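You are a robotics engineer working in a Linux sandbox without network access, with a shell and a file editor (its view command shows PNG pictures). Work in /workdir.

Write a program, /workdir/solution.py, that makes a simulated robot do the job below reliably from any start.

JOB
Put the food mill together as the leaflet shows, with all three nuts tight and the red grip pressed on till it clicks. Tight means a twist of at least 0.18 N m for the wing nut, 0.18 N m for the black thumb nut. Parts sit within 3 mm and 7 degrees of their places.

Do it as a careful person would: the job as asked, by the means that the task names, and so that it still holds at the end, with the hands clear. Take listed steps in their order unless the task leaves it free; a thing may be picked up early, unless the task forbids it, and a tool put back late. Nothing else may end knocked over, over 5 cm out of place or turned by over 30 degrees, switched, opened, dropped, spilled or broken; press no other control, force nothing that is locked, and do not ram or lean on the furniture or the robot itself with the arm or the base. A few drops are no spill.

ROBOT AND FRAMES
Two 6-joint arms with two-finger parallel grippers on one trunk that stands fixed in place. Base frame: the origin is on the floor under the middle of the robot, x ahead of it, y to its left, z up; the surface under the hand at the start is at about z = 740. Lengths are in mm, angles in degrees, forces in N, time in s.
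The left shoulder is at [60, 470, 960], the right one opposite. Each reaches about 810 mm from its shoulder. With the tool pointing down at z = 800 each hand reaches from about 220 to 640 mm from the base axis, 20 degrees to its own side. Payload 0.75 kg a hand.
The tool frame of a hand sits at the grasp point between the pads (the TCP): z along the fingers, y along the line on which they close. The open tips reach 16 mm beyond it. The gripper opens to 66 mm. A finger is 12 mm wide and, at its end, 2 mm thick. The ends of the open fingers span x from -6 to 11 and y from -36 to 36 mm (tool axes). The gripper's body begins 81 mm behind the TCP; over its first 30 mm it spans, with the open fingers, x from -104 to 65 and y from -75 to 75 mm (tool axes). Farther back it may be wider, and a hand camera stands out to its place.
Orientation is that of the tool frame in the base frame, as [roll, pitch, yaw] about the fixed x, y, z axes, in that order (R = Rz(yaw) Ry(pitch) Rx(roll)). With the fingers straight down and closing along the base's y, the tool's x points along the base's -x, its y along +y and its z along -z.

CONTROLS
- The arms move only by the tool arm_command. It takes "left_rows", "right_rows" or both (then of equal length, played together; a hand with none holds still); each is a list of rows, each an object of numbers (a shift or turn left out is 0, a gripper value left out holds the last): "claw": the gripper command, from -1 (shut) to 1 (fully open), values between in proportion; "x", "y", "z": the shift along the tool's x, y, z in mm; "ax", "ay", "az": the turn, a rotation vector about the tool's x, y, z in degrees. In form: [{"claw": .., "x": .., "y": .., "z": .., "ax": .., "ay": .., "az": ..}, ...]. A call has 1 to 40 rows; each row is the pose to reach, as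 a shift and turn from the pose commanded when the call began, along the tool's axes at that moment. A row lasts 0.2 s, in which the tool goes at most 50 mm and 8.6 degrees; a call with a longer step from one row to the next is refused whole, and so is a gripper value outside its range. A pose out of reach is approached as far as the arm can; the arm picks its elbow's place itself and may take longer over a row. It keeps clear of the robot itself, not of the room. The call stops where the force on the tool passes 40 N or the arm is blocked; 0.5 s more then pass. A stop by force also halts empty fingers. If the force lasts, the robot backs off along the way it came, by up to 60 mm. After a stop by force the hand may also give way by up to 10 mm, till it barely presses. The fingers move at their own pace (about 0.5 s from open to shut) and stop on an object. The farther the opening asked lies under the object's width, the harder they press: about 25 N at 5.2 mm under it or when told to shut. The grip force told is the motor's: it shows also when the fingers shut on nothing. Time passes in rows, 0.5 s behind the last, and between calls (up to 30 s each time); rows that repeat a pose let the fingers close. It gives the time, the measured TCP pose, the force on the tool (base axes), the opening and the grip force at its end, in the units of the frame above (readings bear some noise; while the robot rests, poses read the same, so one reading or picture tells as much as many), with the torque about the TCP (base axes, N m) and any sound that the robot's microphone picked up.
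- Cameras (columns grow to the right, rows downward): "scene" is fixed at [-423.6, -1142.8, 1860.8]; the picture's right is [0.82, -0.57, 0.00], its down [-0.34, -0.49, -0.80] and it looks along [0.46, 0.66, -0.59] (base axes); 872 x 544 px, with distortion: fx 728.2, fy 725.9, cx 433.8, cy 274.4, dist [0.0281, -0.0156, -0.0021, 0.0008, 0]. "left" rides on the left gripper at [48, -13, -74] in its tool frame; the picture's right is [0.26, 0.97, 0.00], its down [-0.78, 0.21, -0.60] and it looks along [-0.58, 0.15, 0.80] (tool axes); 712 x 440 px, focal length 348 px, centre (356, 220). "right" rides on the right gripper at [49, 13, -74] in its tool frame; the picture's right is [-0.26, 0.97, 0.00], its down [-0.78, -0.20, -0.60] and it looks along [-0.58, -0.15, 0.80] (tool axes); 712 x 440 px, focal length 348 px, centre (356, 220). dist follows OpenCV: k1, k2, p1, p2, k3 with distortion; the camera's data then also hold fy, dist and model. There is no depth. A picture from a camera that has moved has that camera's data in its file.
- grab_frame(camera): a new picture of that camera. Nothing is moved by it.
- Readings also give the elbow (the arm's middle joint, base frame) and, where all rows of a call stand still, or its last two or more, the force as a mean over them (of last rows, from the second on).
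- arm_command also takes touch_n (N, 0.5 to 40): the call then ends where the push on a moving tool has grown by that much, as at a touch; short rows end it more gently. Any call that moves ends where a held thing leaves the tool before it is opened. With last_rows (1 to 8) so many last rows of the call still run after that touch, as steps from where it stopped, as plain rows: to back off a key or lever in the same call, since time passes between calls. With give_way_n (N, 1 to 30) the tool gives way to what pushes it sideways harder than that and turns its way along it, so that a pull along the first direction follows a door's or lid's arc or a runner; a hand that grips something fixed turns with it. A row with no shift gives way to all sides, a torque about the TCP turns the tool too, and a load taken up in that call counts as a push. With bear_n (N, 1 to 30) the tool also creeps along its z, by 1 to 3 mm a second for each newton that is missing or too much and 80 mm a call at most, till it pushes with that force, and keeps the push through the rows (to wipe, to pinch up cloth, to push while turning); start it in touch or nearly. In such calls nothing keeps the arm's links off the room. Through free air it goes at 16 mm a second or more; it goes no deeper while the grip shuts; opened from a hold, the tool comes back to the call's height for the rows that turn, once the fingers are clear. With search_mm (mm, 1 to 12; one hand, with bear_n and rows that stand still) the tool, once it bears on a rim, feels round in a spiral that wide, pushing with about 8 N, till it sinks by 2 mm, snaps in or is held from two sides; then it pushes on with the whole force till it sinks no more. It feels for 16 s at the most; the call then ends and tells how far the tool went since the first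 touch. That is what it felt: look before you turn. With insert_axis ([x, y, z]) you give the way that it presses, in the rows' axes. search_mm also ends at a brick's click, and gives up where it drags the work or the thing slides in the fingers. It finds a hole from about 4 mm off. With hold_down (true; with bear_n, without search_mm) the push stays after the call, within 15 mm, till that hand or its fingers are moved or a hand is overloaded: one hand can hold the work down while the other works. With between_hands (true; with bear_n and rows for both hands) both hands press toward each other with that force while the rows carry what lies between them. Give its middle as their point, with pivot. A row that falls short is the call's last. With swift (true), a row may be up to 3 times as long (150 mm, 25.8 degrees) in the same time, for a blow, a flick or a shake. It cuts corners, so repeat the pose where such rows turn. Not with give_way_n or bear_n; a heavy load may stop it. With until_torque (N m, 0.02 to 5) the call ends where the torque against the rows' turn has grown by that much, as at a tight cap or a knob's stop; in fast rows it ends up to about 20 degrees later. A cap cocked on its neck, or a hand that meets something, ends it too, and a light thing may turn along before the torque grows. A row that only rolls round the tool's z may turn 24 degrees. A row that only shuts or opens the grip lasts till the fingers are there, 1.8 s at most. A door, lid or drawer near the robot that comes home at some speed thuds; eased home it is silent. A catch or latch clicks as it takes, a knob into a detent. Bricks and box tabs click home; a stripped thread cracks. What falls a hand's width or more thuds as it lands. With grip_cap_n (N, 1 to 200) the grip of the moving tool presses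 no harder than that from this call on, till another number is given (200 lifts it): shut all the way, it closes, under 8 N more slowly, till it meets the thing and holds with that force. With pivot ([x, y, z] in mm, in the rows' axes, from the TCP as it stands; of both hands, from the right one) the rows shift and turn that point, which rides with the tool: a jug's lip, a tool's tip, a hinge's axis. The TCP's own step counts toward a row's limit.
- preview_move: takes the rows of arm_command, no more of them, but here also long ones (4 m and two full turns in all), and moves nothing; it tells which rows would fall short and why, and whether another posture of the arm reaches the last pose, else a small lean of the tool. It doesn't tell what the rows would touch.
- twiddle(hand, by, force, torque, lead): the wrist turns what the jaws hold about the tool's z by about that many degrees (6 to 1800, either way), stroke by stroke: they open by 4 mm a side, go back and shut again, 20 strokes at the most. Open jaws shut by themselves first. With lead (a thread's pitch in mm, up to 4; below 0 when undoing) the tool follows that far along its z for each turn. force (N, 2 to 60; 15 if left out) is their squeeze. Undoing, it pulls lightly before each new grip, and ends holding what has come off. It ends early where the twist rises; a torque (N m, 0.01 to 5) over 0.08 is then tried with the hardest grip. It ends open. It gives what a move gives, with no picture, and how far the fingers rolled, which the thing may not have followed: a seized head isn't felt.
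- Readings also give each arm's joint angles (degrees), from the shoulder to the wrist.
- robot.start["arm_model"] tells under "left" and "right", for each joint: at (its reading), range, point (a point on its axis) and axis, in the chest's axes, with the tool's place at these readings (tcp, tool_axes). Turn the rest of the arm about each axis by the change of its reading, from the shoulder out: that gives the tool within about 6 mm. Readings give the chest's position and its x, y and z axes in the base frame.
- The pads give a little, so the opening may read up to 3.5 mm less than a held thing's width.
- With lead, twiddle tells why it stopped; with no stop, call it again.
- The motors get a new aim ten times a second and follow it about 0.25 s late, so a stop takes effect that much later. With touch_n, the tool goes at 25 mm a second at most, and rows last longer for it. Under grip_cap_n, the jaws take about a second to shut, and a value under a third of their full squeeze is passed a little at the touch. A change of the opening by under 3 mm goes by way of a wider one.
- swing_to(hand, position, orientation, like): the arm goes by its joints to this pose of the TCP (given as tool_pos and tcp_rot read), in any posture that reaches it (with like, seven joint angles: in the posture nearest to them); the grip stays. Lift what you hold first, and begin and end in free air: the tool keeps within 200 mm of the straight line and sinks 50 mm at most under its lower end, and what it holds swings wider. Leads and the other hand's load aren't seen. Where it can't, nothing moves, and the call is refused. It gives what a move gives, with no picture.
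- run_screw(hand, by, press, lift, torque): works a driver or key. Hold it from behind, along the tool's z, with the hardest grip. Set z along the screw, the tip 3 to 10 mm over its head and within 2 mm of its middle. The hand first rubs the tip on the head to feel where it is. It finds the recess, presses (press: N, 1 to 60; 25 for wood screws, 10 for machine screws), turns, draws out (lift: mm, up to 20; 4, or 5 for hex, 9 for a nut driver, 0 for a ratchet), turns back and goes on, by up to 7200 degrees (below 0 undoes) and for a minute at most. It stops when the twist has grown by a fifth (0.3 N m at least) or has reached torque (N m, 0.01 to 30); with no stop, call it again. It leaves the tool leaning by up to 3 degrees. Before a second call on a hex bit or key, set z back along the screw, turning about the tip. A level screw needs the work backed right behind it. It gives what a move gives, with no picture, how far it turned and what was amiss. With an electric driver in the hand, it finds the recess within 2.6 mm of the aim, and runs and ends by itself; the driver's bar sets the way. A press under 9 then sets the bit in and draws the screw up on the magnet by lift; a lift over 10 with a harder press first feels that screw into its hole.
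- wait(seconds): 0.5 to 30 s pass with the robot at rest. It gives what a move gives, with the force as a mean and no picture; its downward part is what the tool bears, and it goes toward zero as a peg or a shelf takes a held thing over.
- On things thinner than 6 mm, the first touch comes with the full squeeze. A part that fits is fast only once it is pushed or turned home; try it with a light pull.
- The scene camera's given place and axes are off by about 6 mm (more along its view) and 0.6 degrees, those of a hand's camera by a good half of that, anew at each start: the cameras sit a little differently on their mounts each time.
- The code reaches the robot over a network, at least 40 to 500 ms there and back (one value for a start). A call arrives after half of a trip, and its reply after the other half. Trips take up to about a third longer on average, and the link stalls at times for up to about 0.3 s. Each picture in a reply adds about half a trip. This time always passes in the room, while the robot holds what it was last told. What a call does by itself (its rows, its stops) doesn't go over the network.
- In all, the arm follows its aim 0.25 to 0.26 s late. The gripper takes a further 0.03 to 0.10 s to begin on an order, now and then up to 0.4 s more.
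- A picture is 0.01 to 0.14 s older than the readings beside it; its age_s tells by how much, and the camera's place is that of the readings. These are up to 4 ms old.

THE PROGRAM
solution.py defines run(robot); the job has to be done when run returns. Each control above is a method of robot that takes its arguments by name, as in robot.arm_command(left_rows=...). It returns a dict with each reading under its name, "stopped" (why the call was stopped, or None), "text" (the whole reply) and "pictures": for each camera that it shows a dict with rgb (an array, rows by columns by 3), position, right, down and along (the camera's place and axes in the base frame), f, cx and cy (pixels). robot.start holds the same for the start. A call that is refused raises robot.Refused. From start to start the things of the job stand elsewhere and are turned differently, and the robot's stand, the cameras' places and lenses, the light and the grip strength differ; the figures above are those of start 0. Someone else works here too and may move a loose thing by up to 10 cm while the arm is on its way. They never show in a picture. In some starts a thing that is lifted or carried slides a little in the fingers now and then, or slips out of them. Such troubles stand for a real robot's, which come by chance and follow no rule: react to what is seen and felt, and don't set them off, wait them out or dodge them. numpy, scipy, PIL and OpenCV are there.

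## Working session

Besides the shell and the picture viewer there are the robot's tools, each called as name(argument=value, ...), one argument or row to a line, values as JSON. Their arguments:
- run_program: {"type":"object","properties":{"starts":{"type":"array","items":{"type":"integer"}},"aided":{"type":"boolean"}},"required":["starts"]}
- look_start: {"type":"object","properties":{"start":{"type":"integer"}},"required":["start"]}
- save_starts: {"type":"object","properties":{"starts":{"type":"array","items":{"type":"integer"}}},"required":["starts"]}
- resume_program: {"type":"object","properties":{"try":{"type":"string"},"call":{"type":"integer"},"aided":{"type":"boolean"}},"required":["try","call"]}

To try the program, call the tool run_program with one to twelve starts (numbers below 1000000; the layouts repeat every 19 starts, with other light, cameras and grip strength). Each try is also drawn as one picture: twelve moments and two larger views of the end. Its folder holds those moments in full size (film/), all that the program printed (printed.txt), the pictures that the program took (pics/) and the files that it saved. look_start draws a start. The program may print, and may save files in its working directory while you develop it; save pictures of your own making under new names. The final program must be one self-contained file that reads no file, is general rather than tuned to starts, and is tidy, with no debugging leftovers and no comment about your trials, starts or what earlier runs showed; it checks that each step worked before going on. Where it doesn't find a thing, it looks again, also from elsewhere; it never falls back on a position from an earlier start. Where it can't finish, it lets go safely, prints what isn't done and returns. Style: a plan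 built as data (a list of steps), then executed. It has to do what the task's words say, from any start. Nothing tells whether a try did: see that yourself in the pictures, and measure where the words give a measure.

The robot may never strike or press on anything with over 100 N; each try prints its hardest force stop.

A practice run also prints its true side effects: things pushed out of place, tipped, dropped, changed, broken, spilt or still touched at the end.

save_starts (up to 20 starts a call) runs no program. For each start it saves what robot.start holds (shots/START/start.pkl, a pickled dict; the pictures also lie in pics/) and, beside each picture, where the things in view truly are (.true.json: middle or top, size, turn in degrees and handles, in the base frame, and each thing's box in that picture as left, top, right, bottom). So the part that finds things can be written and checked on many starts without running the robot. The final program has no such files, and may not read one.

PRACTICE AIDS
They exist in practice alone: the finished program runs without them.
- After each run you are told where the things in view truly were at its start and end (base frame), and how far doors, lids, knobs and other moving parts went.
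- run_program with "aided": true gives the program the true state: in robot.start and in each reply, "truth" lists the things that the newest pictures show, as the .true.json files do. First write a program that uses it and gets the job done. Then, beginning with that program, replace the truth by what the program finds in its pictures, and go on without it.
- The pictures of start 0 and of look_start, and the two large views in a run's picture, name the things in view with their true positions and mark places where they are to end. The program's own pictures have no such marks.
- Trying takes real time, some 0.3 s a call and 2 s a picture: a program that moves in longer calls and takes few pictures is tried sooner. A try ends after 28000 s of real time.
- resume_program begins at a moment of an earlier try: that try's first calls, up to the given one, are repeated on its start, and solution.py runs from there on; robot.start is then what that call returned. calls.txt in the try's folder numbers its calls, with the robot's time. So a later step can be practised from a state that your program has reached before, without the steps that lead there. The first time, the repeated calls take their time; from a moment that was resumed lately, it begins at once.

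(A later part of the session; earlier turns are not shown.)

View /tmp/a.png

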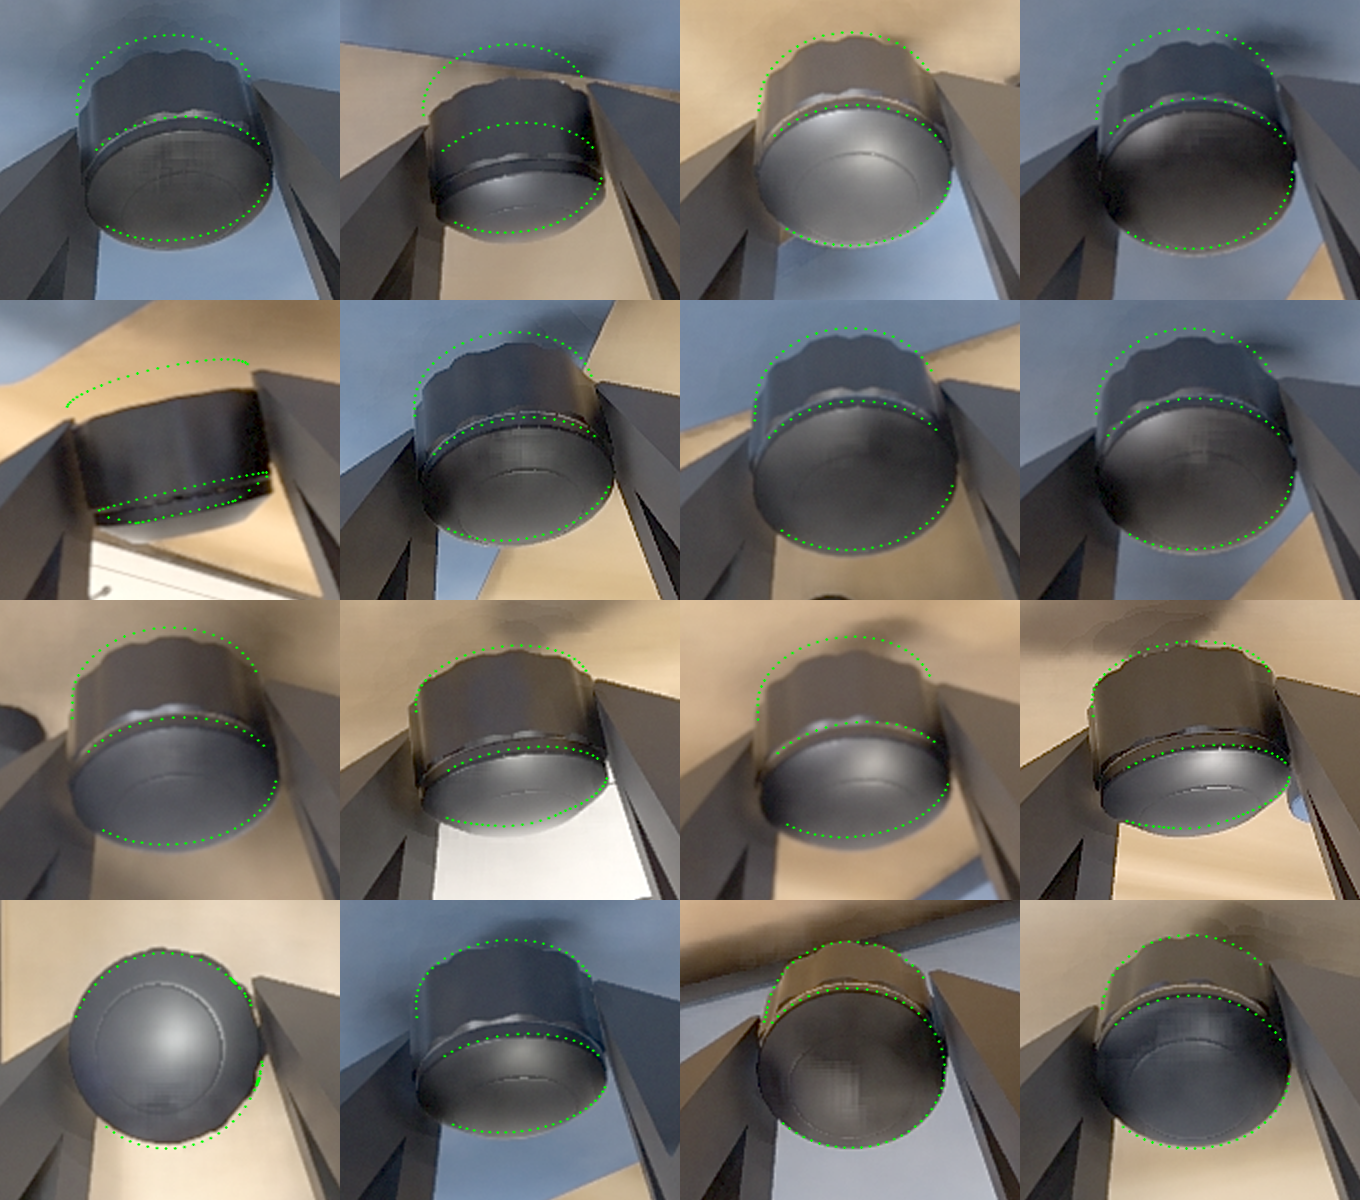

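```bash
cd /workdir; wc -l src/*; cat src/h_plan.py
```

```text
   178 src/a_geometry.py
   217 src/b_shapes.py
   242 src/c_vision.py
   230 src/d_arm.py
   213 src/e_survey.py
   112 src/f_parts.py
   300 src/g_bench.py
   276 src/h_plan.py
   474 src/i_job.py
  2242 total
# ---------------------------------------------------------------- choosing grasps and places

Grasp = namedtuple("Grasp", "cost hold pitch pose")
Choice = namedtuple("Choice", "cost index opening")
Way = namedtuple("Way", "cost arm hold start grasp opening target release")
APPROACH, LIFT, HOVER, TIPPED = 35.0, 15.0, 7.0, 40.0
SPOTS = np.array([frame((x, y, 0)) for x, y in product(range(275, 640, 25), range(-525, 526, 25))])


@cache
def grasps(kind):
    """The tool poses, in the part's frame, at which the fingers can shut on it."""
    found, part = [], [(SHAPES[kind], np.eye(4))]
    for rank, hold in enumerate(KINDS[kind].holds):
        for pitch, beyond in product(range(-175, 176, 7), (8, 5, 3, 2, 1)):
            pose = shift(z=hold.height) @ turn(Z, hold.yaw) @ pointing(0, pitch) @ shift(x=-2.5, z=beyond - 16)
            if all(clearance(hand(turn(Z, spin) @ pose, hold.width + 4), part, 1) > 0.7 for spin in (0, 180)):
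                found.append(Grasp(rank + min(abs(pitch) / 35, 1.5) ** 2 + 1.2 / beyond, hold, pitch, pose))
    return found


class Planner:
    """Works out how one part can be moved among the other things; with the mill at `mill`, if that is given."""

    def __init__(self, bench, part, mill=None):
        self.bench, self.part = bench, part
        self.grounds, self.others = [TABLE] + bench.boards(), bench.uprights(part)
        if mill is not None:
            self.others = bench.uprights(part, *bench.mill()) + [(bench.hopper.shape, mill), (WHOLE_MILL, mill)]
        self.floors = cv2.erode(heights(bench.boards()), np.ones((3, 3)))
        self.floors[CELLS[..., 0] < STAND_X] = STAND_Z
        self.tops = heights(bench.boards() + self.others)

    def costs(self, arm, tools, lift=LIFT):
        """What it roughly costs to have the tool at each of these poses, back along its axis, and higher by lift."""
        costs, free = np.full(len(tools), np.inf), np.flatnonzero(tools[:, 2, 2] < 0.6)
        for points, under, margin in ((HAND_CORNERS, self.floors, 0.6), (PALM_POINTS, self.tops, 0)):
            points = carried(tools[free], points)
            free = free[(points[..., 2] > at_cells(under, points) + margin).all(1)]
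        if len(free):
            tools = tools[free]
            poses = np.vstack([tools, tools @ shift(z=-APPROACH), shift(z=lift) @ tools])
            costs[free] = arm.strain(poses).reshape(3, -1).max(0) + 1 + tools[:, 2, 2] + self.bench.dislike(tools)
        return costs

    def roomiest(self, tools, costs, width, lift=LIFT):
        """Of these tool poses, the cheapest at which the hand has room to open, shut and back off."""
        best, others = None, self.others + [ROOM]
        for index, (extra, opening) in product(cheapest(costs, 12), ((0, width + 16), (0.8, width + 8))):
            tool, cost = tools[index], costs[index] + extra
            opened, shut = hand(tool, opening), fingers(tool, width + 2)
            if best and best.cost <= cost or clearance(opened + shut, self.grounds, 1) < 0.6:
                continue
            gap = clearance(opened, others, clearance(shut, others, 4.5) + 1.5)
            for part in (0.5, 1):
                for pose in (tool @ shift(z=-part * APPROACH), shift(z=part * lift) @ tool):
                    gap = clearance(hand(pose, opening), others, gap) if gap > 1.5 else gap
            if gap > 1.5 and not (best and best.cost < cost + (6 - gap) / 4):
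                best = Choice(cost + (6 - gap) / 4, index, opening)
        return best

    def takes(self, pose):
        """For each arm and grasp that reach the part at that pose: the grasp from every side, and what each side costs."""
        part = self.part
        starts = [pose] + [pose @ shift(z=2 * part.shape.middle[2]) @ DOWN] * (part.kind in ("sleeve", "bar"))
        for arm, start, grasp in product(self.bench.arms, starts, grasps(part.kind)):
            sides = spins(grasp.hold.step) @ grasp.pose
            costs = grasp.cost + self.costs(arm, start @ sides) + self.bench.whim(len(sides))
            if np.isfinite(costs.min()):
                yield arm, start, grasp.hold, sides, costs

    def can_take(self):
        return any(self.roomiest(start @ sides, costs, hold.width) for _, start, hold, sides, costs in self.takes(self.part.pose))

    def carry(self, pose, targets, extras=0.0, lift=LIFT):
        """The best way to take the part from that pose and bring it to one of the targets with one hand, or None."""
        best, rough = None, [(costs.min() + (self.costs(arm, targets @ sides[costs.argmin()], lift) + extras).min(),
                              arm, start, hold, sides, costs) for arm, start, hold, sides, costs in self.takes(pose)]
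        for bound, arm, start, hold, sides, costs in sorted(rough, key=lambda entry: entry[0]):
            if bound > (best.cost - 0.5 if best else 60):
                break
            take = self.roomiest(start @ sides, costs, hold.width)
            if take:
                tools = targets @ sides[take.index]
                put = self.roomiest(tools, self.costs(arm, tools, lift) + extras, hold.width, lift)
                if put and not (best and best.cost < take.cost + put.cost):
                    best = Way(take.cost + put.cost, arm, hold, start, sides[take.index], take.opening,
                               targets[put.index], put.opening)
        return best

    def resting_places(self, rest, keep_off=False):
        """The poses in which the part may be set down in that attitude, and what each costs."""
        shape, on_board = self.part.shape, footprint(self.bench.boards())
        level = np.maximum(distance_from(on_board), distance_from(~on_board))
        room = distance_from(~self.bench.top | keep_off | footprint(self.others))
        poses = (SPOTS[:, None] @ spins(30) @ grounded(shape, rest)).reshape(-1, 4, 4)
        poses[:, 2, 3] += at_cells(self.floors, poses[:, :3, 3])
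        points = carried(poses, shape.cloud[::len(shape.cloud) // 60 + 1])
        free = at_cells(room, points).min(1)
        usable = (at_cells(level, points).min(1) > 10) & (free > 16)
        return poses[usable], (50 - free[usable]).clip(0) / 20

    def onward_costs(self, rest, poses, seats, lift):
        """Roughly what it would cost to bring the part from each of these poses, all in that attitude, to its seat."""
        best, lying = np.full(len(poses), 25.0), grounded(self.part.shape, rest)
        deepest = {(grasp.hold, grasp.pitch, spin): grasp for grasp in grasps(self.part.kind)[::-1]
                   for spin in range(0, 360, max(grasp.hold.step, 90))
                   if apply(lying @ turn(Z, spin) @ grasp.pose, HAND_CORNERS)[:, 2].min() > 0.7}
        for arm, ((_, _, spin), grasp) in product(self.bench.arms, deepest.items()):
            side = turn(Z, spin) @ grasp.pose
            end = self.costs(arm, seats @ side, lift).min()
            if tilt(rest) > TIPPED:
                end = min(end, 9 if abs(grasp.pitch) < KINDS[self.part.kind].tips_up + 50 else 9 + abs(grasp.pitch) / 15)
            if np.isfinite(end):
                best = np.minimum(best, grasp.cost + end + self.costs(arm, poses @ side))
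        return best

    def relay(self, seats=None, lift=LIFT, keep_off=False):
        """The best way to set the part down elsewhere: off the `keep_off` CELLS, or where it is easier to bring to its seat."""
        part, options = self.part, []
        for extra, rest in ways_to_rest(part):
            if any(option.cost < extra + 8 for option in options):
                break
            poses, costs = self.resting_places(rest, keep_off)
            if not len(poses) or self.carry(part.pose, poses[::7]) is None:
                continue
            settles = np.eye(4) if tilt(rest) < TIPPED else rest
            lying = poses @ inverse(grounded(part.shape, rest)) @ grounded(part.shape, settles)
            onward = 0 * costs if seats is None else self.onward_costs(settles, lying, seats, lift)
            costs = extra + costs + onward + np.linalg.norm(poses[:, :2, 3] - part.pose[:2, 3], axis=1) / 400
            for _ in range(5):
                good = cheapest(costs + self.bench.random.uniform(0, 6, len(costs)), 500)
                way = self.carry(part.pose, poses[good], costs[good]) if len(good) else None
                if way is None:
                    break
                apart = np.linalg.norm(poses - way.target, axis=(1, 2))
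                following = seats is None or self.carry(lying[apart.argmin()], seats, lift=lift)
                options.append(way if following else way._replace(cost=way.cost + 8))
                if following:
                    break
                costs[apart < 30] = np.inf
        return min(options, key=lambda option: option.cost, default=None)


def grounded(shape, rest):
    """The shape in that attitude, with its middle over the origin and its lowest point level with it."""
    return shift(*-apply(rest, shape.middle)[:2], -apply(rest, shape.corners)[:, 2].min()) @ rest


def ways_to_rest(part):
    """How a part may be set down, and at what cost: upright, so that it tips upright, or in another way."""
    yield 0, np.eye(4)
    for slant in range(12, KINDS[part.kind].tips_up + 1, 12):
        yield 1 + slant / 12, turn(X, slant)
    for slant, spin in KINDS[part.kind].rests[1:]:
        if slant < tilt(part.pose if part.pose is not None else DOWN) + 15:
            yield 5, turn(X, slant) @ turn(Z, spin)


FEET = np.array([(85 * x, 85 * y, 0) for x in (-1, 1) for y in (-1, 1)])
HANDLE = np.linspace((100, 0, 0), (175, 0, 0), 4)


def slid(pose, steps):
    """The pose after each of these steps on the table (x, y and degrees)."""
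    angles = np.radians(steps[..., 2]) + np.arctan2(pose[1, 0], pose[0, 0])
    poses = np.zeros((*angles.shape, 4, 4)) + stood(pose)
    poses[..., :2, 3] += steps[..., :2]
    poses[..., :2, :2] = np.moveaxis([[np.cos(angles), -np.sin(angles)], [np.sin(angles), np.cos(angles)]], (0, 1), (-2, -1))
    return poses


def upright_strain(arm, points):
    tools = np.zeros((len(points), 4, 4)) + pointing(-40 * arm.side)
    tools[:, :3, 3] = points
    return arm.strain(tools)


def slides(bench, steps):
    """The hopper's paths for these steps; whether its feet keep to bare table; and, by part, whether it is in the way."""
    paths, moving = slid(bench.hopper.pose, steps[:, None] * np.linspace(0, 1, 13)[:, None]), steps.any(1)
    feet, handles, blocked = carried(paths, FEET), carried(paths, HANDLE), {}
    room = at_cells(distance_from(~bench.top | footprint(bench.boards())), feet)
    free = (room >= np.minimum(room[:, :1] - 2, 16)).all((1, 2)) & ((room[:, -1].min(1) >= 16) | ~moving)
    for part in bench.loose():
        if part.pose is not None:
            room = distance_from(footprint(scenery([part])))
            tall = apply(part.pose, part.shape.corners)[:, 2].max() > TABLE_Z + 70
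            blocked[part] = moving & ((at_cells(room, feet).min((1, 2)) < 18)
                                      | (at_cells(room, paths[..., :3, 3]).min(1) < (125 if tall else 75))
                                      | tall & (at_cells(room, handles).min((1, 2)) < 24))
    return paths, free, blocked


def reach_cost(arm, points):
    """What it costs to lean the hand as far as it must to reach these points."""
    beyond = np.linalg.norm(points[:, :2] - shoulder(arm.side)[:2], axis=1) - 570
    return (beyond.clip(0, 170) / 115) ** 2


def plan_hopper(bench, reluctance, shunned):
    """Where the hands can work on the hopper: the first stretch of the way there, the place, and the parts in the way.

    reluctance is what it costs to move it at all; it is kept away from the shunned poses.
    """
    ranges = range(-220, 141, 10), range(-160, 161, 10), range(-90, 91, 10)
    steps = np.array(list(product(*ranges)), float)
    goals, moved = slid(bench.hopper.pose, steps), np.hypot(*steps[:, :2].T)
    costs = steps.any(1) * (2 + moved / 140 + abs(steps[:, 2]) / 70 + 0.5 * ((moved > 45) | (abs(steps[:, 2]) > 25)))
    centres, *studs = carried(goals, np.array([(0, 0, 170), (0, STUD_Y, 165), (0, -STUD_Y, 165)])).swapaxes(0, 1)
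    for points in (centres, *studs):
        costs += 1.5 * np.minimum(*(upright_strain(arm, points) for arm in bench.arms))
    for part in bench.loose():
        if part.pose is not None:
            arm = bench.nearest(part.middle)
            costs += 0.5 * sum(reach_cost(arm, points) for points in (studs if part.kind == "wing nut" else [centres]))
            costs += (200 - np.linalg.norm(centres[:, :2] - part.middle[:2], axis=1)).clip(0, 70) / 35
            if part.kind == "bar":
                costs += 0.5 * np.min([arm.strain(goals @ shift(z=160) @ pointing(yaw, pitch) @ shift(z=-14)) + (pitch / 35) ** 2
                                       for yaw in (90, -90) for pitch in range(0, 29, 7)], axis=0).clip(None, 12)
    nearby = gaussian_filter(costs.clip(None, 25).reshape(*map(len, ranges)), (0.5, 0.5, 0.35)).ravel()
    costs = np.where(steps.any(1), np.maximum(costs, nearby) + reluctance, costs)
    for pose in shunned:
        costs[(abs(goals - pose)[:, :2] < (0.35, 0.35, 1, 30)).all((1, 2))] += 20
    order = cheapest(costs, 6000)
    paths, free, blocked = slides(bench, steps[order])
    moving = steps[order].any(1)
    costs = np.where(free, costs[order] + 2 * sum(blocked.values()) + moving * bench.whim(len(order)) / 2, np.inf)
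    for best in cheapest(costs, 40):
        for path in (paths[best], paths[best, :9], paths[best, :6]) if moving[best] else [paths[best, :1]]:
            if len(path) == 1 or plan_drag(bench, path):
                return path, paths[best, -1], [part for part in blocked if blocked[part][best]]
    raise Trouble("there is no place for the hopper within reach")


def plan_parking(bench, part):
    """A path for the hopper that leaves a hand room to take the part."""
    steps = np.array(list(product(range(-150, 151, 30), range(-120, 121, 30), range(-60, 61, 30))), float)
    paths, free, blocked = slides(bench, steps)
    apart = np.linalg.norm(paths[:, -1, :2, 3] - part.middle[:2], axis=1)
    costs = np.hypot(*steps[:, :2].T) / 80 + abs(steps[:, 2]) / 50 + (260 - apart).clip(0) / 25 + bench.whim(len(steps))
    for path in paths[cheapest(np.where(free & ~np.any(list(blocked.values()), axis=0), costs, np.inf), 40)]:
        if plan_drag(bench, path) and Planner(bench, part, path[-1]).can_take():
            return path
    raise Trouble(f"no hand can take the {part.name} as it lies")


def plan_drag(bench, path):
    """The arm, and its grasp on the rim, that slide the hopper along the path; or None."""
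    options, mill = [], bench.mill()
    for arm, angle, flip in product(bench.arms, (30, 45, 60, 120, 135, 150, 180, 210, 225, 240, 300, 315, 330), (90, -90)):
        grasp = turn(Z, angle) @ shift(x=91, z=105) @ turn(Y, 33) @ pointing(flip)
        tools = np.vstack([path[:1] @ grasp @ shift(z=-50), path @ grasp, path[-1:] @ grasp @ shift(z=-50)])
        options.append((arm.strain(tools).max() + bench.whim(1)[0], arm, grasp, tools))
    for cost, arm, grasp, tools in sorted(options, key=lambda option: option[0]):
        if (np.isfinite(cost) and steady([arm.joints_for(tool) for tool in tools])
                and all(clearance(hand(tool, 40), bench.obstacles(*mill), 10) >= 10 for tool in tools)
                and all(clearance(hand(tool, 40), scenery(mill, [bench.hopper]) + [ROOM], 4) >= 4 for tool in tools[:2])):
            return arm, grasp
    return None


def plan_post(bench, arm, turning):
    """A pose of the shut hand in the way of the crank, clear of the other hand as it turns at `turning`; or None."""
    choices = np.array(list(product(range(0, 360, 10), range(-60, 61, 15), (78, 70), (0, 180))))
    tools = np.array([stood(bench.hopper.pose) @ turn(Z, angle) @ shift(x=54, z=136) @ pointing(180 + skew, pitch)
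                      @ turn(Z, flip) @ shift(x=-2.5, z=-16) for angle, skew, pitch, flip in choices])
    costs = (np.maximum(arm.strain(tools), arm.strain(shift(z=60) @ tools)) + (choices[:, 1] / 50) ** 2
             + (78 - choices[:, 2]) / 10 + choices[:, 3] / 180 + bench.whim(len(tools)))
    for tool in tools[cheapest(costs, 400)]:
        if (clearance(hand(tool, 0), [(TURNING_HAND, turning)], 8) >= 8
                and all(clearance(hand(shift(z=z) @ tool, 0), bench.obstacles(), 6) >= 6 for z in (0, 20, 40))):
            return tool
    return None
```

```bash
cd /workdir; cat src/i_job.py
```

```text
# ---------------------------------------------------------------- handling a part

# How a part goes on the mill. seat: its pose in the frame of base, or any that is turned by a multiple of `step`.
# depth: how far it slides on. home: how near to the seat the hand must feel it come.
# thread, torque: how far a nut is screwed on from that seat, and how tightly.
Fitting = namedtuple("Fitting", "part base seat depth step home thread torque clicks", defaults=(15, 2.0, 0.0, 0.0, False))
NUT_OPENING = 44.0


def seat_of(bench, fitting):
    return bench.things[fitting.base].pose @ fitting.seat


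def back_off(arm, mm=APPROACH):
    arm.glide(arm.drawn_in(arm.tool() @ shift(z=-mm)))


def take(bench, part, way):
    """Grips a part and lifts it clear."""
    arm, part.pose = way.arm, way.start
    bench.go(arm, part.pose @ way.grasp @ shift(z=-APPROACH), way.opening)
    views, others, doubt = [arm.look()], bench.scenery(part), spread((1, 1, 0.3), (0.5, 0.5, 1.5))
    starts = [part.pose] + scan(views, part.shape, [part.pose], grid(6, 1, (-1.5, 0, 1.5)), 1, 1, others)
    fit = best_fit([align(views, part.shape, start, doubt, 1.5, others) for start in starts])
    if fit.share > 0.3:
        part.pose = fit.pose
    elif fit.length > 150:
        raise Trouble(f"the {part.name} has moved")
    tool = part.pose @ way.grasp
    arm.glide(tool, 6)
    arm.settle(16 * Z, apply(tool, 16 * Z), 1.2, 1.2)
    arm.set_fingers(0)
    if not -4.5 < arm.opening - way.hold.width < 2:
        arm.set_fingers(way.opening)
        raise Trouble(f"the fingers did not shut on the {part.name} as they should")
    held = shift(z=way.hold.height)
    planned = inverse(way.grasp) @ held
    off = difference(inverse(arm.tool()) @ part.pose @ held, planned)
    arm.grip = arm.taken = nudged(planned, off * (1, 0, 1, 0, 1, 0)) @ inverse(held)
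    arm.load, arm.hold, part.pose = part, way.hold, None
    arm.glide(arm.drawn_in(shift(z=15) @ arm.tool()), 6)
    bench.check_grip(arm)


def let_go(arm, opening):
    arm.relax()
    arm.load.pose, arm.load = arm.tool() @ arm.grip, None
    arm.set_fingers(opening)
    back_off(arm)


def set_down(bench, arm, target, opening):
    bench.go(arm, shift(z=20) @ target @ inverse(arm.grip))
    bench.check_grip(arm)
    tool = target @ inverse(arm.grip)
    if clearance(hand(tool, opening), bench.obstacles(), 0) < -3:
        tool = target @ inverse(arm.taken)
    arm.glide(shift(z=-1) @ tool, 5)
    let_go(arm, opening)


def relay(bench, part, way):
    if way is None:
        raise Trouble(f"no hand can take the {part.name} as it lies")
    take(bench, part, way)
    set_down(bench, way.arm, way.target, way.release)


def lay_aside(bench, arm):
    """Sets the load down on a free spot, in the best way that the grip allows."""
    planner = Planner(bench, arm.load)
    for _, rest in ways_to_rest(arm.load):
        poses, costs = planner.resting_places(rest)
        tools = shift(z=3) @ poses @ inverse(arm.grip)
        costs = costs + planner.costs(arm, tools) + np.linalg.norm(tools[:, :3, 3] - arm.tool()[:3, 3], axis=1) / 200
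        choice = planner.roomiest(tools, costs + bench.whim(len(costs)), arm.hold.width)
        if choice:
            return set_down(bench, arm, poses[choice.index], choice.opening)
    raise Trouble(f"there is nowhere to lay the {arm.load.name}")


def recover(bench, trouble):
    """Brings both hands clear and empty after something has gone wrong."""
    for arm in bench.arms:
        if arm.load and (isinstance(trouble, Slipped) or arm.opening < arm.hold.width - 5):
            arm.load.last_seen, arm.load = arm.tool()[:3, 3], None
        if arm.load:
            arm.glide(arm.drawn_in(shift(z=20) @ arm.tool()), 6)
            lay_aside(bench, arm)
        elif clearance(arm.bulk(arm.tool()), bench.obstacles(), 12) < 12:
            arm.set_fingers(min(arm.opening + 16, FULL_OPENING) if arm.read("grip_force") > 5 and arm.opening > 1.5 else None)
            back_off(arm)


def lower(arm, seat, fitting):
    """Lowers the load on to its seat, feeling round where it catches. Gives how far short of the seat it stays."""
    def tool(offset, z):
        return seat @ offset @ shift(z=z) @ inverse(arm.grip)

    def reached():
        return (inverse(seat) @ arm.tool() @ arm.grip)[2, 3]

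    offset, height = np.eye(4), fitting.depth + 4
    twist = 30 / arm.load.shape.radius if fitting.step > 15 else 0
    while height > -2:
        height = max(height - 9, -2.5)
        arm.glide(tool(offset, height), 4)
        caught = reached()
        if caught < max(height + 3, fitting.home):
            continue
        for k in range(1, 13):
            angle, radius = 2.4 * k, 0.85 * k ** 0.5
            offset = shift(radius * np.cos(angle), radius * np.sin(angle)) @ turn(Z, twist * k * np.sin(1.3 * k))
            if allowed(arm.joints_for(tool(offset, caught - 4))):
                arm.glide(tool(offset, caught - 4), 3)
            if reached() < max(caught - 2, fitting.home):
                break
        else:
            break
        height = reached()
    return reached()


def press(bench, arm, opening):
    """Presses the load on, a little harder each time, till it clicks. In between it is let go, to settle on its pin."""
    for steps in (6, 9, 12):
        for _ in range(steps):
            if bench.link.clicked:
                return
            arm.play([backward(arm.side, shift(z=-1.3) @ forward(arm.side, arm.aim)[0])])
        if not bench.link.clicked:
            arm.relax()
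            arm.set_fingers(opening)
            arm.set_fingers(0)
    if not bench.link.clicked:
        raise Trouble(f"the {arm.load.name} did not click")


def insert(bench, way, fitting):
    """Carries the load over its seat and lowers it home."""
    arm, base, depth = way.arm, bench.things[fitting.base], fitting.depth
    seat, bench.link.clicked = inverse(base.pose) @ way.target, False

    def tool(height):
        return base.pose @ seat @ shift(z=height) @ inverse(arm.grip)

    for height in (max(depth + 35, TABLE_Z + RIM_Z + 25 - way.target[2, 3]), depth + HOVER):
        bench.go(arm, arm.drawn_in(tool(height)) if height > depth + HOVER else tool(height))
        view = bench.check_grip(arm)
        bench.follow_mill(view)
        if base is not bench.hopper:
            bench.refit_on_mill([view], base, turns=12 * (base.kind == "crank"))
    if not allowed(arm.joints_for(tool(0))) or clearance(hand(tool(0), arm.opening), bench.obstacles(), 0) < -1.5:
        raise Trouble(f"the {arm.load.name} has slid too far in the fingers")
    arm.glide(tool(depth + 4), 4)
    arm.settle(arm.grip[:3, 3], apply(base.pose @ seat, (depth + 4) * Z))
    short = lower(arm, base.pose @ seat, fitting)
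    if short > fitting.home + 1:
        arm.glide(tool(depth + HOVER), 6)
        raise Trouble(f"the {arm.load.name} caught {short:.0f} mm short of its seat")
    if fitting.clicks:
        press(bench, arm, way.release)
    let_go(arm, way.release)


def look_at_seat(bench, part, fitting):
    """Views of the part's seat, in which the mill and what may have turned on it are found anew."""
    views = bench.look_at_mill(apply(seat_of(bench, fitting), part.shape.middle[2] * Z), max(part.shape.radius, 70))
    for turning in [thing for thing in bench.mill() if thing.kind in ("paddle", "crank")][-1:]:
        bench.refit_on_mill(views, turning, turns=180 if turning.kind == "crank" or bench.failures > 1 else 20)
    return views


def inspect(bench, part, fitting):
    """Looks how the part sits, in the frame of its seat; None if it is not there."""
    views = look_at_seat(bench, part, fitting)
    seat, others, doubt = seat_of(bench, fitting), bench.scenery(part), spread((1.5, 1.5, 3), (3, 3, 5))
    start = seat if part.pose is None else seat @ turn(Z, heading((inverse(seat) @ part.pose)[:3, 0]))
    poses = [start @ turn(Z, yaw) for yaw in range(0, max(KINDS[part.kind].period, 1), 3)]
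    found = scan(views, part.shape, poses, grid(3, 1.5, np.arange(-7.5, 15, 1.5)), 1.5, 3, others)
    fit = best_fit([align(views, part.shape, pose, doubt, 1.5, others) for pose in [start] + found], lead=0.03)
    if fit.share < 0.3:
        part.pose, part.last_seen, part.fitted = None, seat[:3, 3], False
        return None
    part.pose = fit.pose
    return inverse(seat) @ fit.pose


# ---------------------------------------------------------------- the steps

def look_round(bench):
    """Calibrates the arms on the boards and the hopper, and finds everything."""
    boards, high = [bench.things[f"{arm.name} board"] for arm in bench.arms], []
    for thing in bench.things.values():
        thing.pose = None
    for arm, board in zip(bench.arms, boards):
        arm.errors[:] = 0
        views = bench.survey(arm, HIGH_VIEWS)
        fit_mount(arm, views)
        high += views
    for arm, board in zip(bench.arms, boards):
        board.pose = guess_board([view for view in high if view.arm is arm][:4], arm.side)
    calibrate(bench.arms, high, boards, (50, 50, 40, 30, 20, 14, 10, 6), by_colour=True)
    if min(calibrate(bench.arms, high, boards, (5, 4, 3, 2, 1.5))) < FOUND:
        raise Trouble("the boards were not made out")
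    bench.hopper.pose = find_hopper(showing(high, np.array([480, 50, TABLE_Z + RIM_Z]), 8), (480, 50), 240).pose
    bench.things["leaflet"].pose = find_leaflet(high, scenery([bench.hopper])).pose
    views = high + [view for arm in bench.arms[::-1] for view in bench.survey(arm, LOW_VIEWS)]
    calibrate(bench.arms, views, boards + [bench.hopper], (5, 3, 2))
    bench.refit_mill(showing(views, bench.hopper.pose[:3, 3] + RIM_Z * Z, 6))
    if min(calibrate(bench.arms, views, boards + [bench.hopper], (3, 2, 1.5, 1.2, 1.2))) < FOUND:
        raise Trouble("the hopper was not made out")
    bench.find_loose(views)
    pegs = [board.pose @ turn(Z, yaw) @ PEG_PLACE for board in boards for yaw in (0, 180)]
    peg = best_fit([align(showing(views, pose[:3, 3], 5), SHAPES["peg"], pose, spread(0.3, 0.1), 0.5, scenery(bench.loose())) for pose in pegs])
    bench.things["peg"].pose = peg.pose if peg.share > 0.3 else None


def slide_hopper(bench, path):
    """Takes the hopper by its rim and slides it along the path."""
    arm, grasp = plan_drag(bench, path)
    bench.go(arm, path[0] @ grasp @ shift(z=-50), 40)
    bench.follow_mill(arm.look())
    arm.glide(bench.hopper.pose @ grasp, 8)
    arm.set_fingers(0)
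    if not 0.8 < arm.opening < 8:
        raise Trouble("the fingers missed the hopper's rim")
    goal = path[-1]
    for _ in range(3):
        try:
            arm.follow([arm.joints_for(pose @ grasp) for pose in path], 6)
        finally:
            bench.move_mill(stood(arm.tool() @ inverse(grasp)))
        bench.track_swing(arm.look(), apply(arm.tool(), 8 * Z))
        path = between(path[-1], stood(goal @ inverse(bench.hopper.pose) @ path[-1]), 5, 2)
        if (np.linalg.norm(difference(goal, bench.hopper.pose) / spread(5, 4)) < 1
                or not allowed(arm.joints_for(path[-1] @ grasp))):
            break
    arm.relax()
    arm.set_fingers(40)
    back_off(arm, 50)
    bench.look_at_mill(bench.hopper.pose[:3, 3] + RIM_Z * Z, 160)


def stand_hopper(bench, elsewhere=False):
    """Slides the hopper to where the hands can turn its nuts. Parts in its way, or too close to it, are laid elsewhere."""
    arrivals, shunned = 0, [bench.hopper.pose] * elsewhere
    for _ in range(12):
        path, goal, in_the_way = plan_hopper(bench, 1.5 * arrivals, shunned)
        in_the_way += [part for part in bench.loose() if part.pose is not None and np.linalg.norm(part.middle - goal[:3, 3]) < 260
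                       and not Planner(bench, part, goal).can_take()]
        if in_the_way:
            part = in_the_way[0]
            bench.locate(part)
            swept = grown(footprint([(bench.hopper.shape, pose) for pose in [*path, goal]]), 12)
            way = Planner(bench, part).relay(keep_off=swept)
            if way is None:
                slide_hopper(bench, plan_parking(bench, part))
                bench.locate(part)
                way = Planner(bench, part).relay(keep_off=swept)
            relay(bench, part, way)
        elif len(path) > 1:
            slide_hopper(bench, path)
            arrivals += np.allclose(path[-1], goal)
        else:
            return
    raise Trouble("the hopper did not come to its place")


def choose_way(bench, part, fitting):
    """The way to bring the part to its seat; it is set down in between, or the mill is moved, as often as that needs."""
    relayed = False
    for _ in range(6):
        bench.locate(part)
        planner, seats = Planner(bench, part), seat_of(bench, fitting) @ spins(fitting.step)
        way = planner.carry(part.pose, seats, lift=fitting.depth + HOVER)
        hopeful = not relayed or tilt(part.pose) > 6
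        detour = planner.relay(seats, fitting.depth + HOVER) if hopeful and (way is None or way.cost > 7) else None
        relayed = detour is not None
        if way and not (detour and detour.cost + 2 < way.cost):
            return way
        if detour:
            relay(bench, part, detour)
        else:
            stand_hopper(bench, elsewhere=True)
    raise Trouble(f"the {part.name} could not be brought into a good grip")


def sits_well(bench, part, fitting):
    """Looks whether the part is in its place."""
    sits = inspect(bench, part, fitting)
    off, high = (4, 7) if fitting.clicks else (2.5, 3.5) if fitting.thread else (2.5, 2.5)
    part.fitted = bool(sits is not None and np.hypot(*sits[:2, 3]) < off and sits[2, 3] < high and tilt(sits) < 2.5 * high
                       and (fitting.step <= 15 or abs(wrapped(heading(sits[:3, 0]), fitting.step)) < 7)
                       and (bench.link.clicked or not fitting.clicks))
    if part.fitted:
        part.pose = flush(part.pose, seat_of(bench, fitting))
    return part.fitted


def put_on(bench, fitting):
    """Fits a part on to the mill. After a mishap there it may be in its place already."""
    part = bench.things[fitting.part]
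    place = part.middle if part.pose is not None else part.last_seen
    if bench.failures and place is not None and np.linalg.norm((place - seat_of(bench, fitting)[:3, 3])[:2]) < 45:
        if sits_well(bench, part, fitting):
            return
    elif bench.failures:
        look_at_seat(bench, part, fitting)
    way = choose_way(bench, part, fitting)
    take(bench, part, way)
    insert(bench, way, fitting)
    if not sits_well(bench, part, fitting):
        raise Trouble(f"the {part.name} does not sit in its place")


def pair_nuts(bench, *fittings):
    """Settles which of two like nuts goes on which stud."""
    def cost(nut, fitting):
        seat = seat_of(bench, fitting)
        way = Planner(bench, nut).carry(nut.pose, seat @ spins(15))
        return way.cost if way else 9 + (1 + tilt(nut.pose) / 30) * reach_cost(bench.nearest(nut.middle), seat[None, :3, 3])[0]

    first, second = (bench.things[fitting.part] for fitting in fittings)
    for nut in (first, second):
        if nut.pose is None:
            bench.search(nut)
    if sum(map(cost, (second, first), fittings)) < sum(map(cost, (first, second), fittings)):
        first.pose, second.pose = second.pose, first.pose


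def screw_down(arm, nut, torque, level):
    """Turns a nut stroke by stroke, with the tool at that level, till it resists with more than the torque."""
    period, width = KINDS[nut.kind].period, KINDS[nut.kind].holds[0].width
    stroke = period or 280
    idle, near, best, stalled = [0.04], False, 0.0, 0

    def left_to_turn():
        return stroke / 2 + arm.side * np.degrees(arm.joints()[5])

    arm.set_fingers(0)
    for _ in range(int(11 * 360 / stroke)):
        if not -4.5 < arm.opening - width < 3:
            raise Trouble(f"the fingers did not shut on the {nut.name} as they should")
        while left_to_turn() > 6:
            if near:
                arm.roll(5, rests=2)
                twist = arm.read("wrist_torque")[2] - np.median(idle)
                best, stalled = (twist, 0) if twist > best + 0.015 else (best, stalled + 1)
                if best > torque + 0.1 or stalled > 8 and best > torque + 0.05:
                    return
                near = stalled < 9 or twist > 0.07
            elif arm.roll(left_to_turn(), 0.8, until_torque=0.08):
                idle.append(arm.read("wrist_torque")[2])
                break
            else:
                near, best, stalled = True, 0.0, 0
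        arm.roll(-stroke, np.clip(0.7 * (arm.tool()[2, 3] - level), -1.5, 1.5) - 0.8 * (not near), NUT_OPENING)
    raise Trouble(f"the {nut.name} does not get tight")


def tighten(bench, nut, fitting):
    """Screws down a nut that sits on its thread. The other hand holds back a crank that would turn along."""
    period, on_crank = KINDS[nut.kind].period, fitting.base == "crank"

    def end_seat():
        return seat_of(bench, fitting) @ shift(z=-fitting.thread)

    def tool():
        tools = frame((*nut.pose[:2, 3], end_seat()[2, 3] + 19.5)) @ turn(Z, heading(nut.pose[:3, 0])) @ spins(period or 10) @ DOWN
        wrists = -arm.side * np.degrees(backward(arm.side, tools)[:, 5] - arm.errors[5])
        return tools[abs(wrapped(wrists + (75 if period else 140))).argmin()]

    for elsewhere in (False, True, True):
        if elsewhere:
            stand_hopper(bench, elsewhere)
        strains = [upright_strain(arm, [nut.pose[:3, 3] + 40 * Z])[0] for arm in bench.arms]
        arm, other = (bench.arms[k] for k in np.argsort(strains))
        post = plan_post(bench, other, tool()) if on_crank else None
        if np.isfinite(min(strains)) and not (on_crank and post is None):
            break
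    else:
        raise Trouble(f"the hands can't get at the {nut.name}")
    if on_crank:
        bench.go(other, shift(z=40) @ post, 0)
        other.glide(post, 6)
        other.settle(16 * Z, apply(post, 16 * Z), 1.5)
        other.relax()
    else:
        bench.park(other)
    bench.travel(arm, arm.drawn_in(tool() @ shift(z=-APPROACH)), NUT_OPENING)
    view = arm.look()
    view.cover(other.bulk(other.tool()))
    bench.follow_mill(view)
    bench.refit_on_mill([view], nut)
    arm.glide(tool(), 6)
    arm.settle(16 * Z, apply(tool(), 16 * Z), 0.7, 1)
    arm.relax()
    screw_down(arm, nut, fitting.torque, tool()[2, 3])
    arm.set_fingers(NUT_OPENING)
    arm.glide(arm.drawn_in(shift(z=APPROACH) @ arm.tool()))
    if on_crank:
        bench.park(arm)
        other.glide(shift(z=40) @ other.tool())
    sits = inspect(bench, nut, fitting)
    if sits is None or sits[2, 3] > 2 - fitting.thread:
        raise Trouble(f"the {nut.name} is not down on its seat")
    nut.pose = flush(nut.pose, end_seat())


def screw_on(bench, fitting):
    nut = bench.things[fitting.part]
    if not nut.fitted or inspect(bench, nut, fitting) is None:
        put_on(bench, fitting)
    tighten(bench, nut, fitting)


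def stand_clear(bench):
    for arm in sorted(bench.arms, key=lambda arm: -arm.tool()[2, 3]):
        bench.park(arm)


# ---------------------------------------------------------------- the plan

Step = namedtuple("Step", "title action fittings")
ATTEMPTS = 6
WING_NUTS = [Fitting(f"{which} wing nut", "hopper", shift(y=y, z=126), depth=6, home=3, thread=6, torque=0.18)
             for which, y in (("first", -STUD_Y), ("second", STUD_Y))]

PLAN = [
    Step("find the parts", look_round, []),
    Step("stand the hopper within reach", stand_hopper, []),
    Step("lay the disc in the hopper", put_on, [Fitting("disc", "hopper", shift(z=LEDGE_Z), depth=8)]),
    Step("set the paddle on the disc", put_on, [Fitting("paddle", "disc", shift(z=3.2), depth=16)]),
    Step("slip the sleeve on the shaft", put_on, [Fitting("sleeve", "paddle", shift(z=22.3), depth=80)]),
    Step("lay the bar over shaft and studs", put_on, [Fitting("bar", "hopper", shift(z=RIM_Z) @ turn(Z, 90), depth=37, step=180)]),
    Step("choose a stud for each wing nut", pair_nuts, WING_NUTS),
    Step("screw on the first wing nut", screw_on, WING_NUTS[:1]),
    Step("screw on the second wing nut", screw_on, WING_NUTS[1:]),
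    Step("set the crank on the square", put_on, [Fitting("crank", "paddle", shift(z=77), depth=25, step=90)]),
    Step("screw on the thumb nut", screw_on, [Fitting("thumb nut", "crank", shift(z=19.2), depth=6, home=3, thread=5, torque=0.18)]),
    Step("press the grip on", put_on, [Fitting("grip", "crank", shift(x=CRANK_ARM, z=8.3), depth=16, home=6, clicks=True)]),
    Step("take the hands away", stand_clear, []),
]


def carry_out(bench, step):
    """Tries a step till it has worked; whether it has."""
    bench.shunned = []
    for bench.failures in range(ATTEMPTS):
        try:
            step.action(bench, *step.fittings)
            return True
        except Trouble as trouble:
            print(f"{step.title}: {trouble}")
            bench.shunned += [arm.tool() for arm in bench.arms]
            for _ in range(3):
                try:
                    recover(bench, trouble)
                    break
                except Trouble as further:
                    print(f"while getting clear: {further}")
                    trouble = further
    return False


def run(robot):
    bench = Bench(robot)
    for number, step in enumerate(PLAN):
        if not carry_out(bench, step):
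            carry_out(bench, PLAN[-1])
            print("Not done: " + "; ".join(step.title for step in PLAN[number:-1]))
            return
    print("The food mill is put together.")
```

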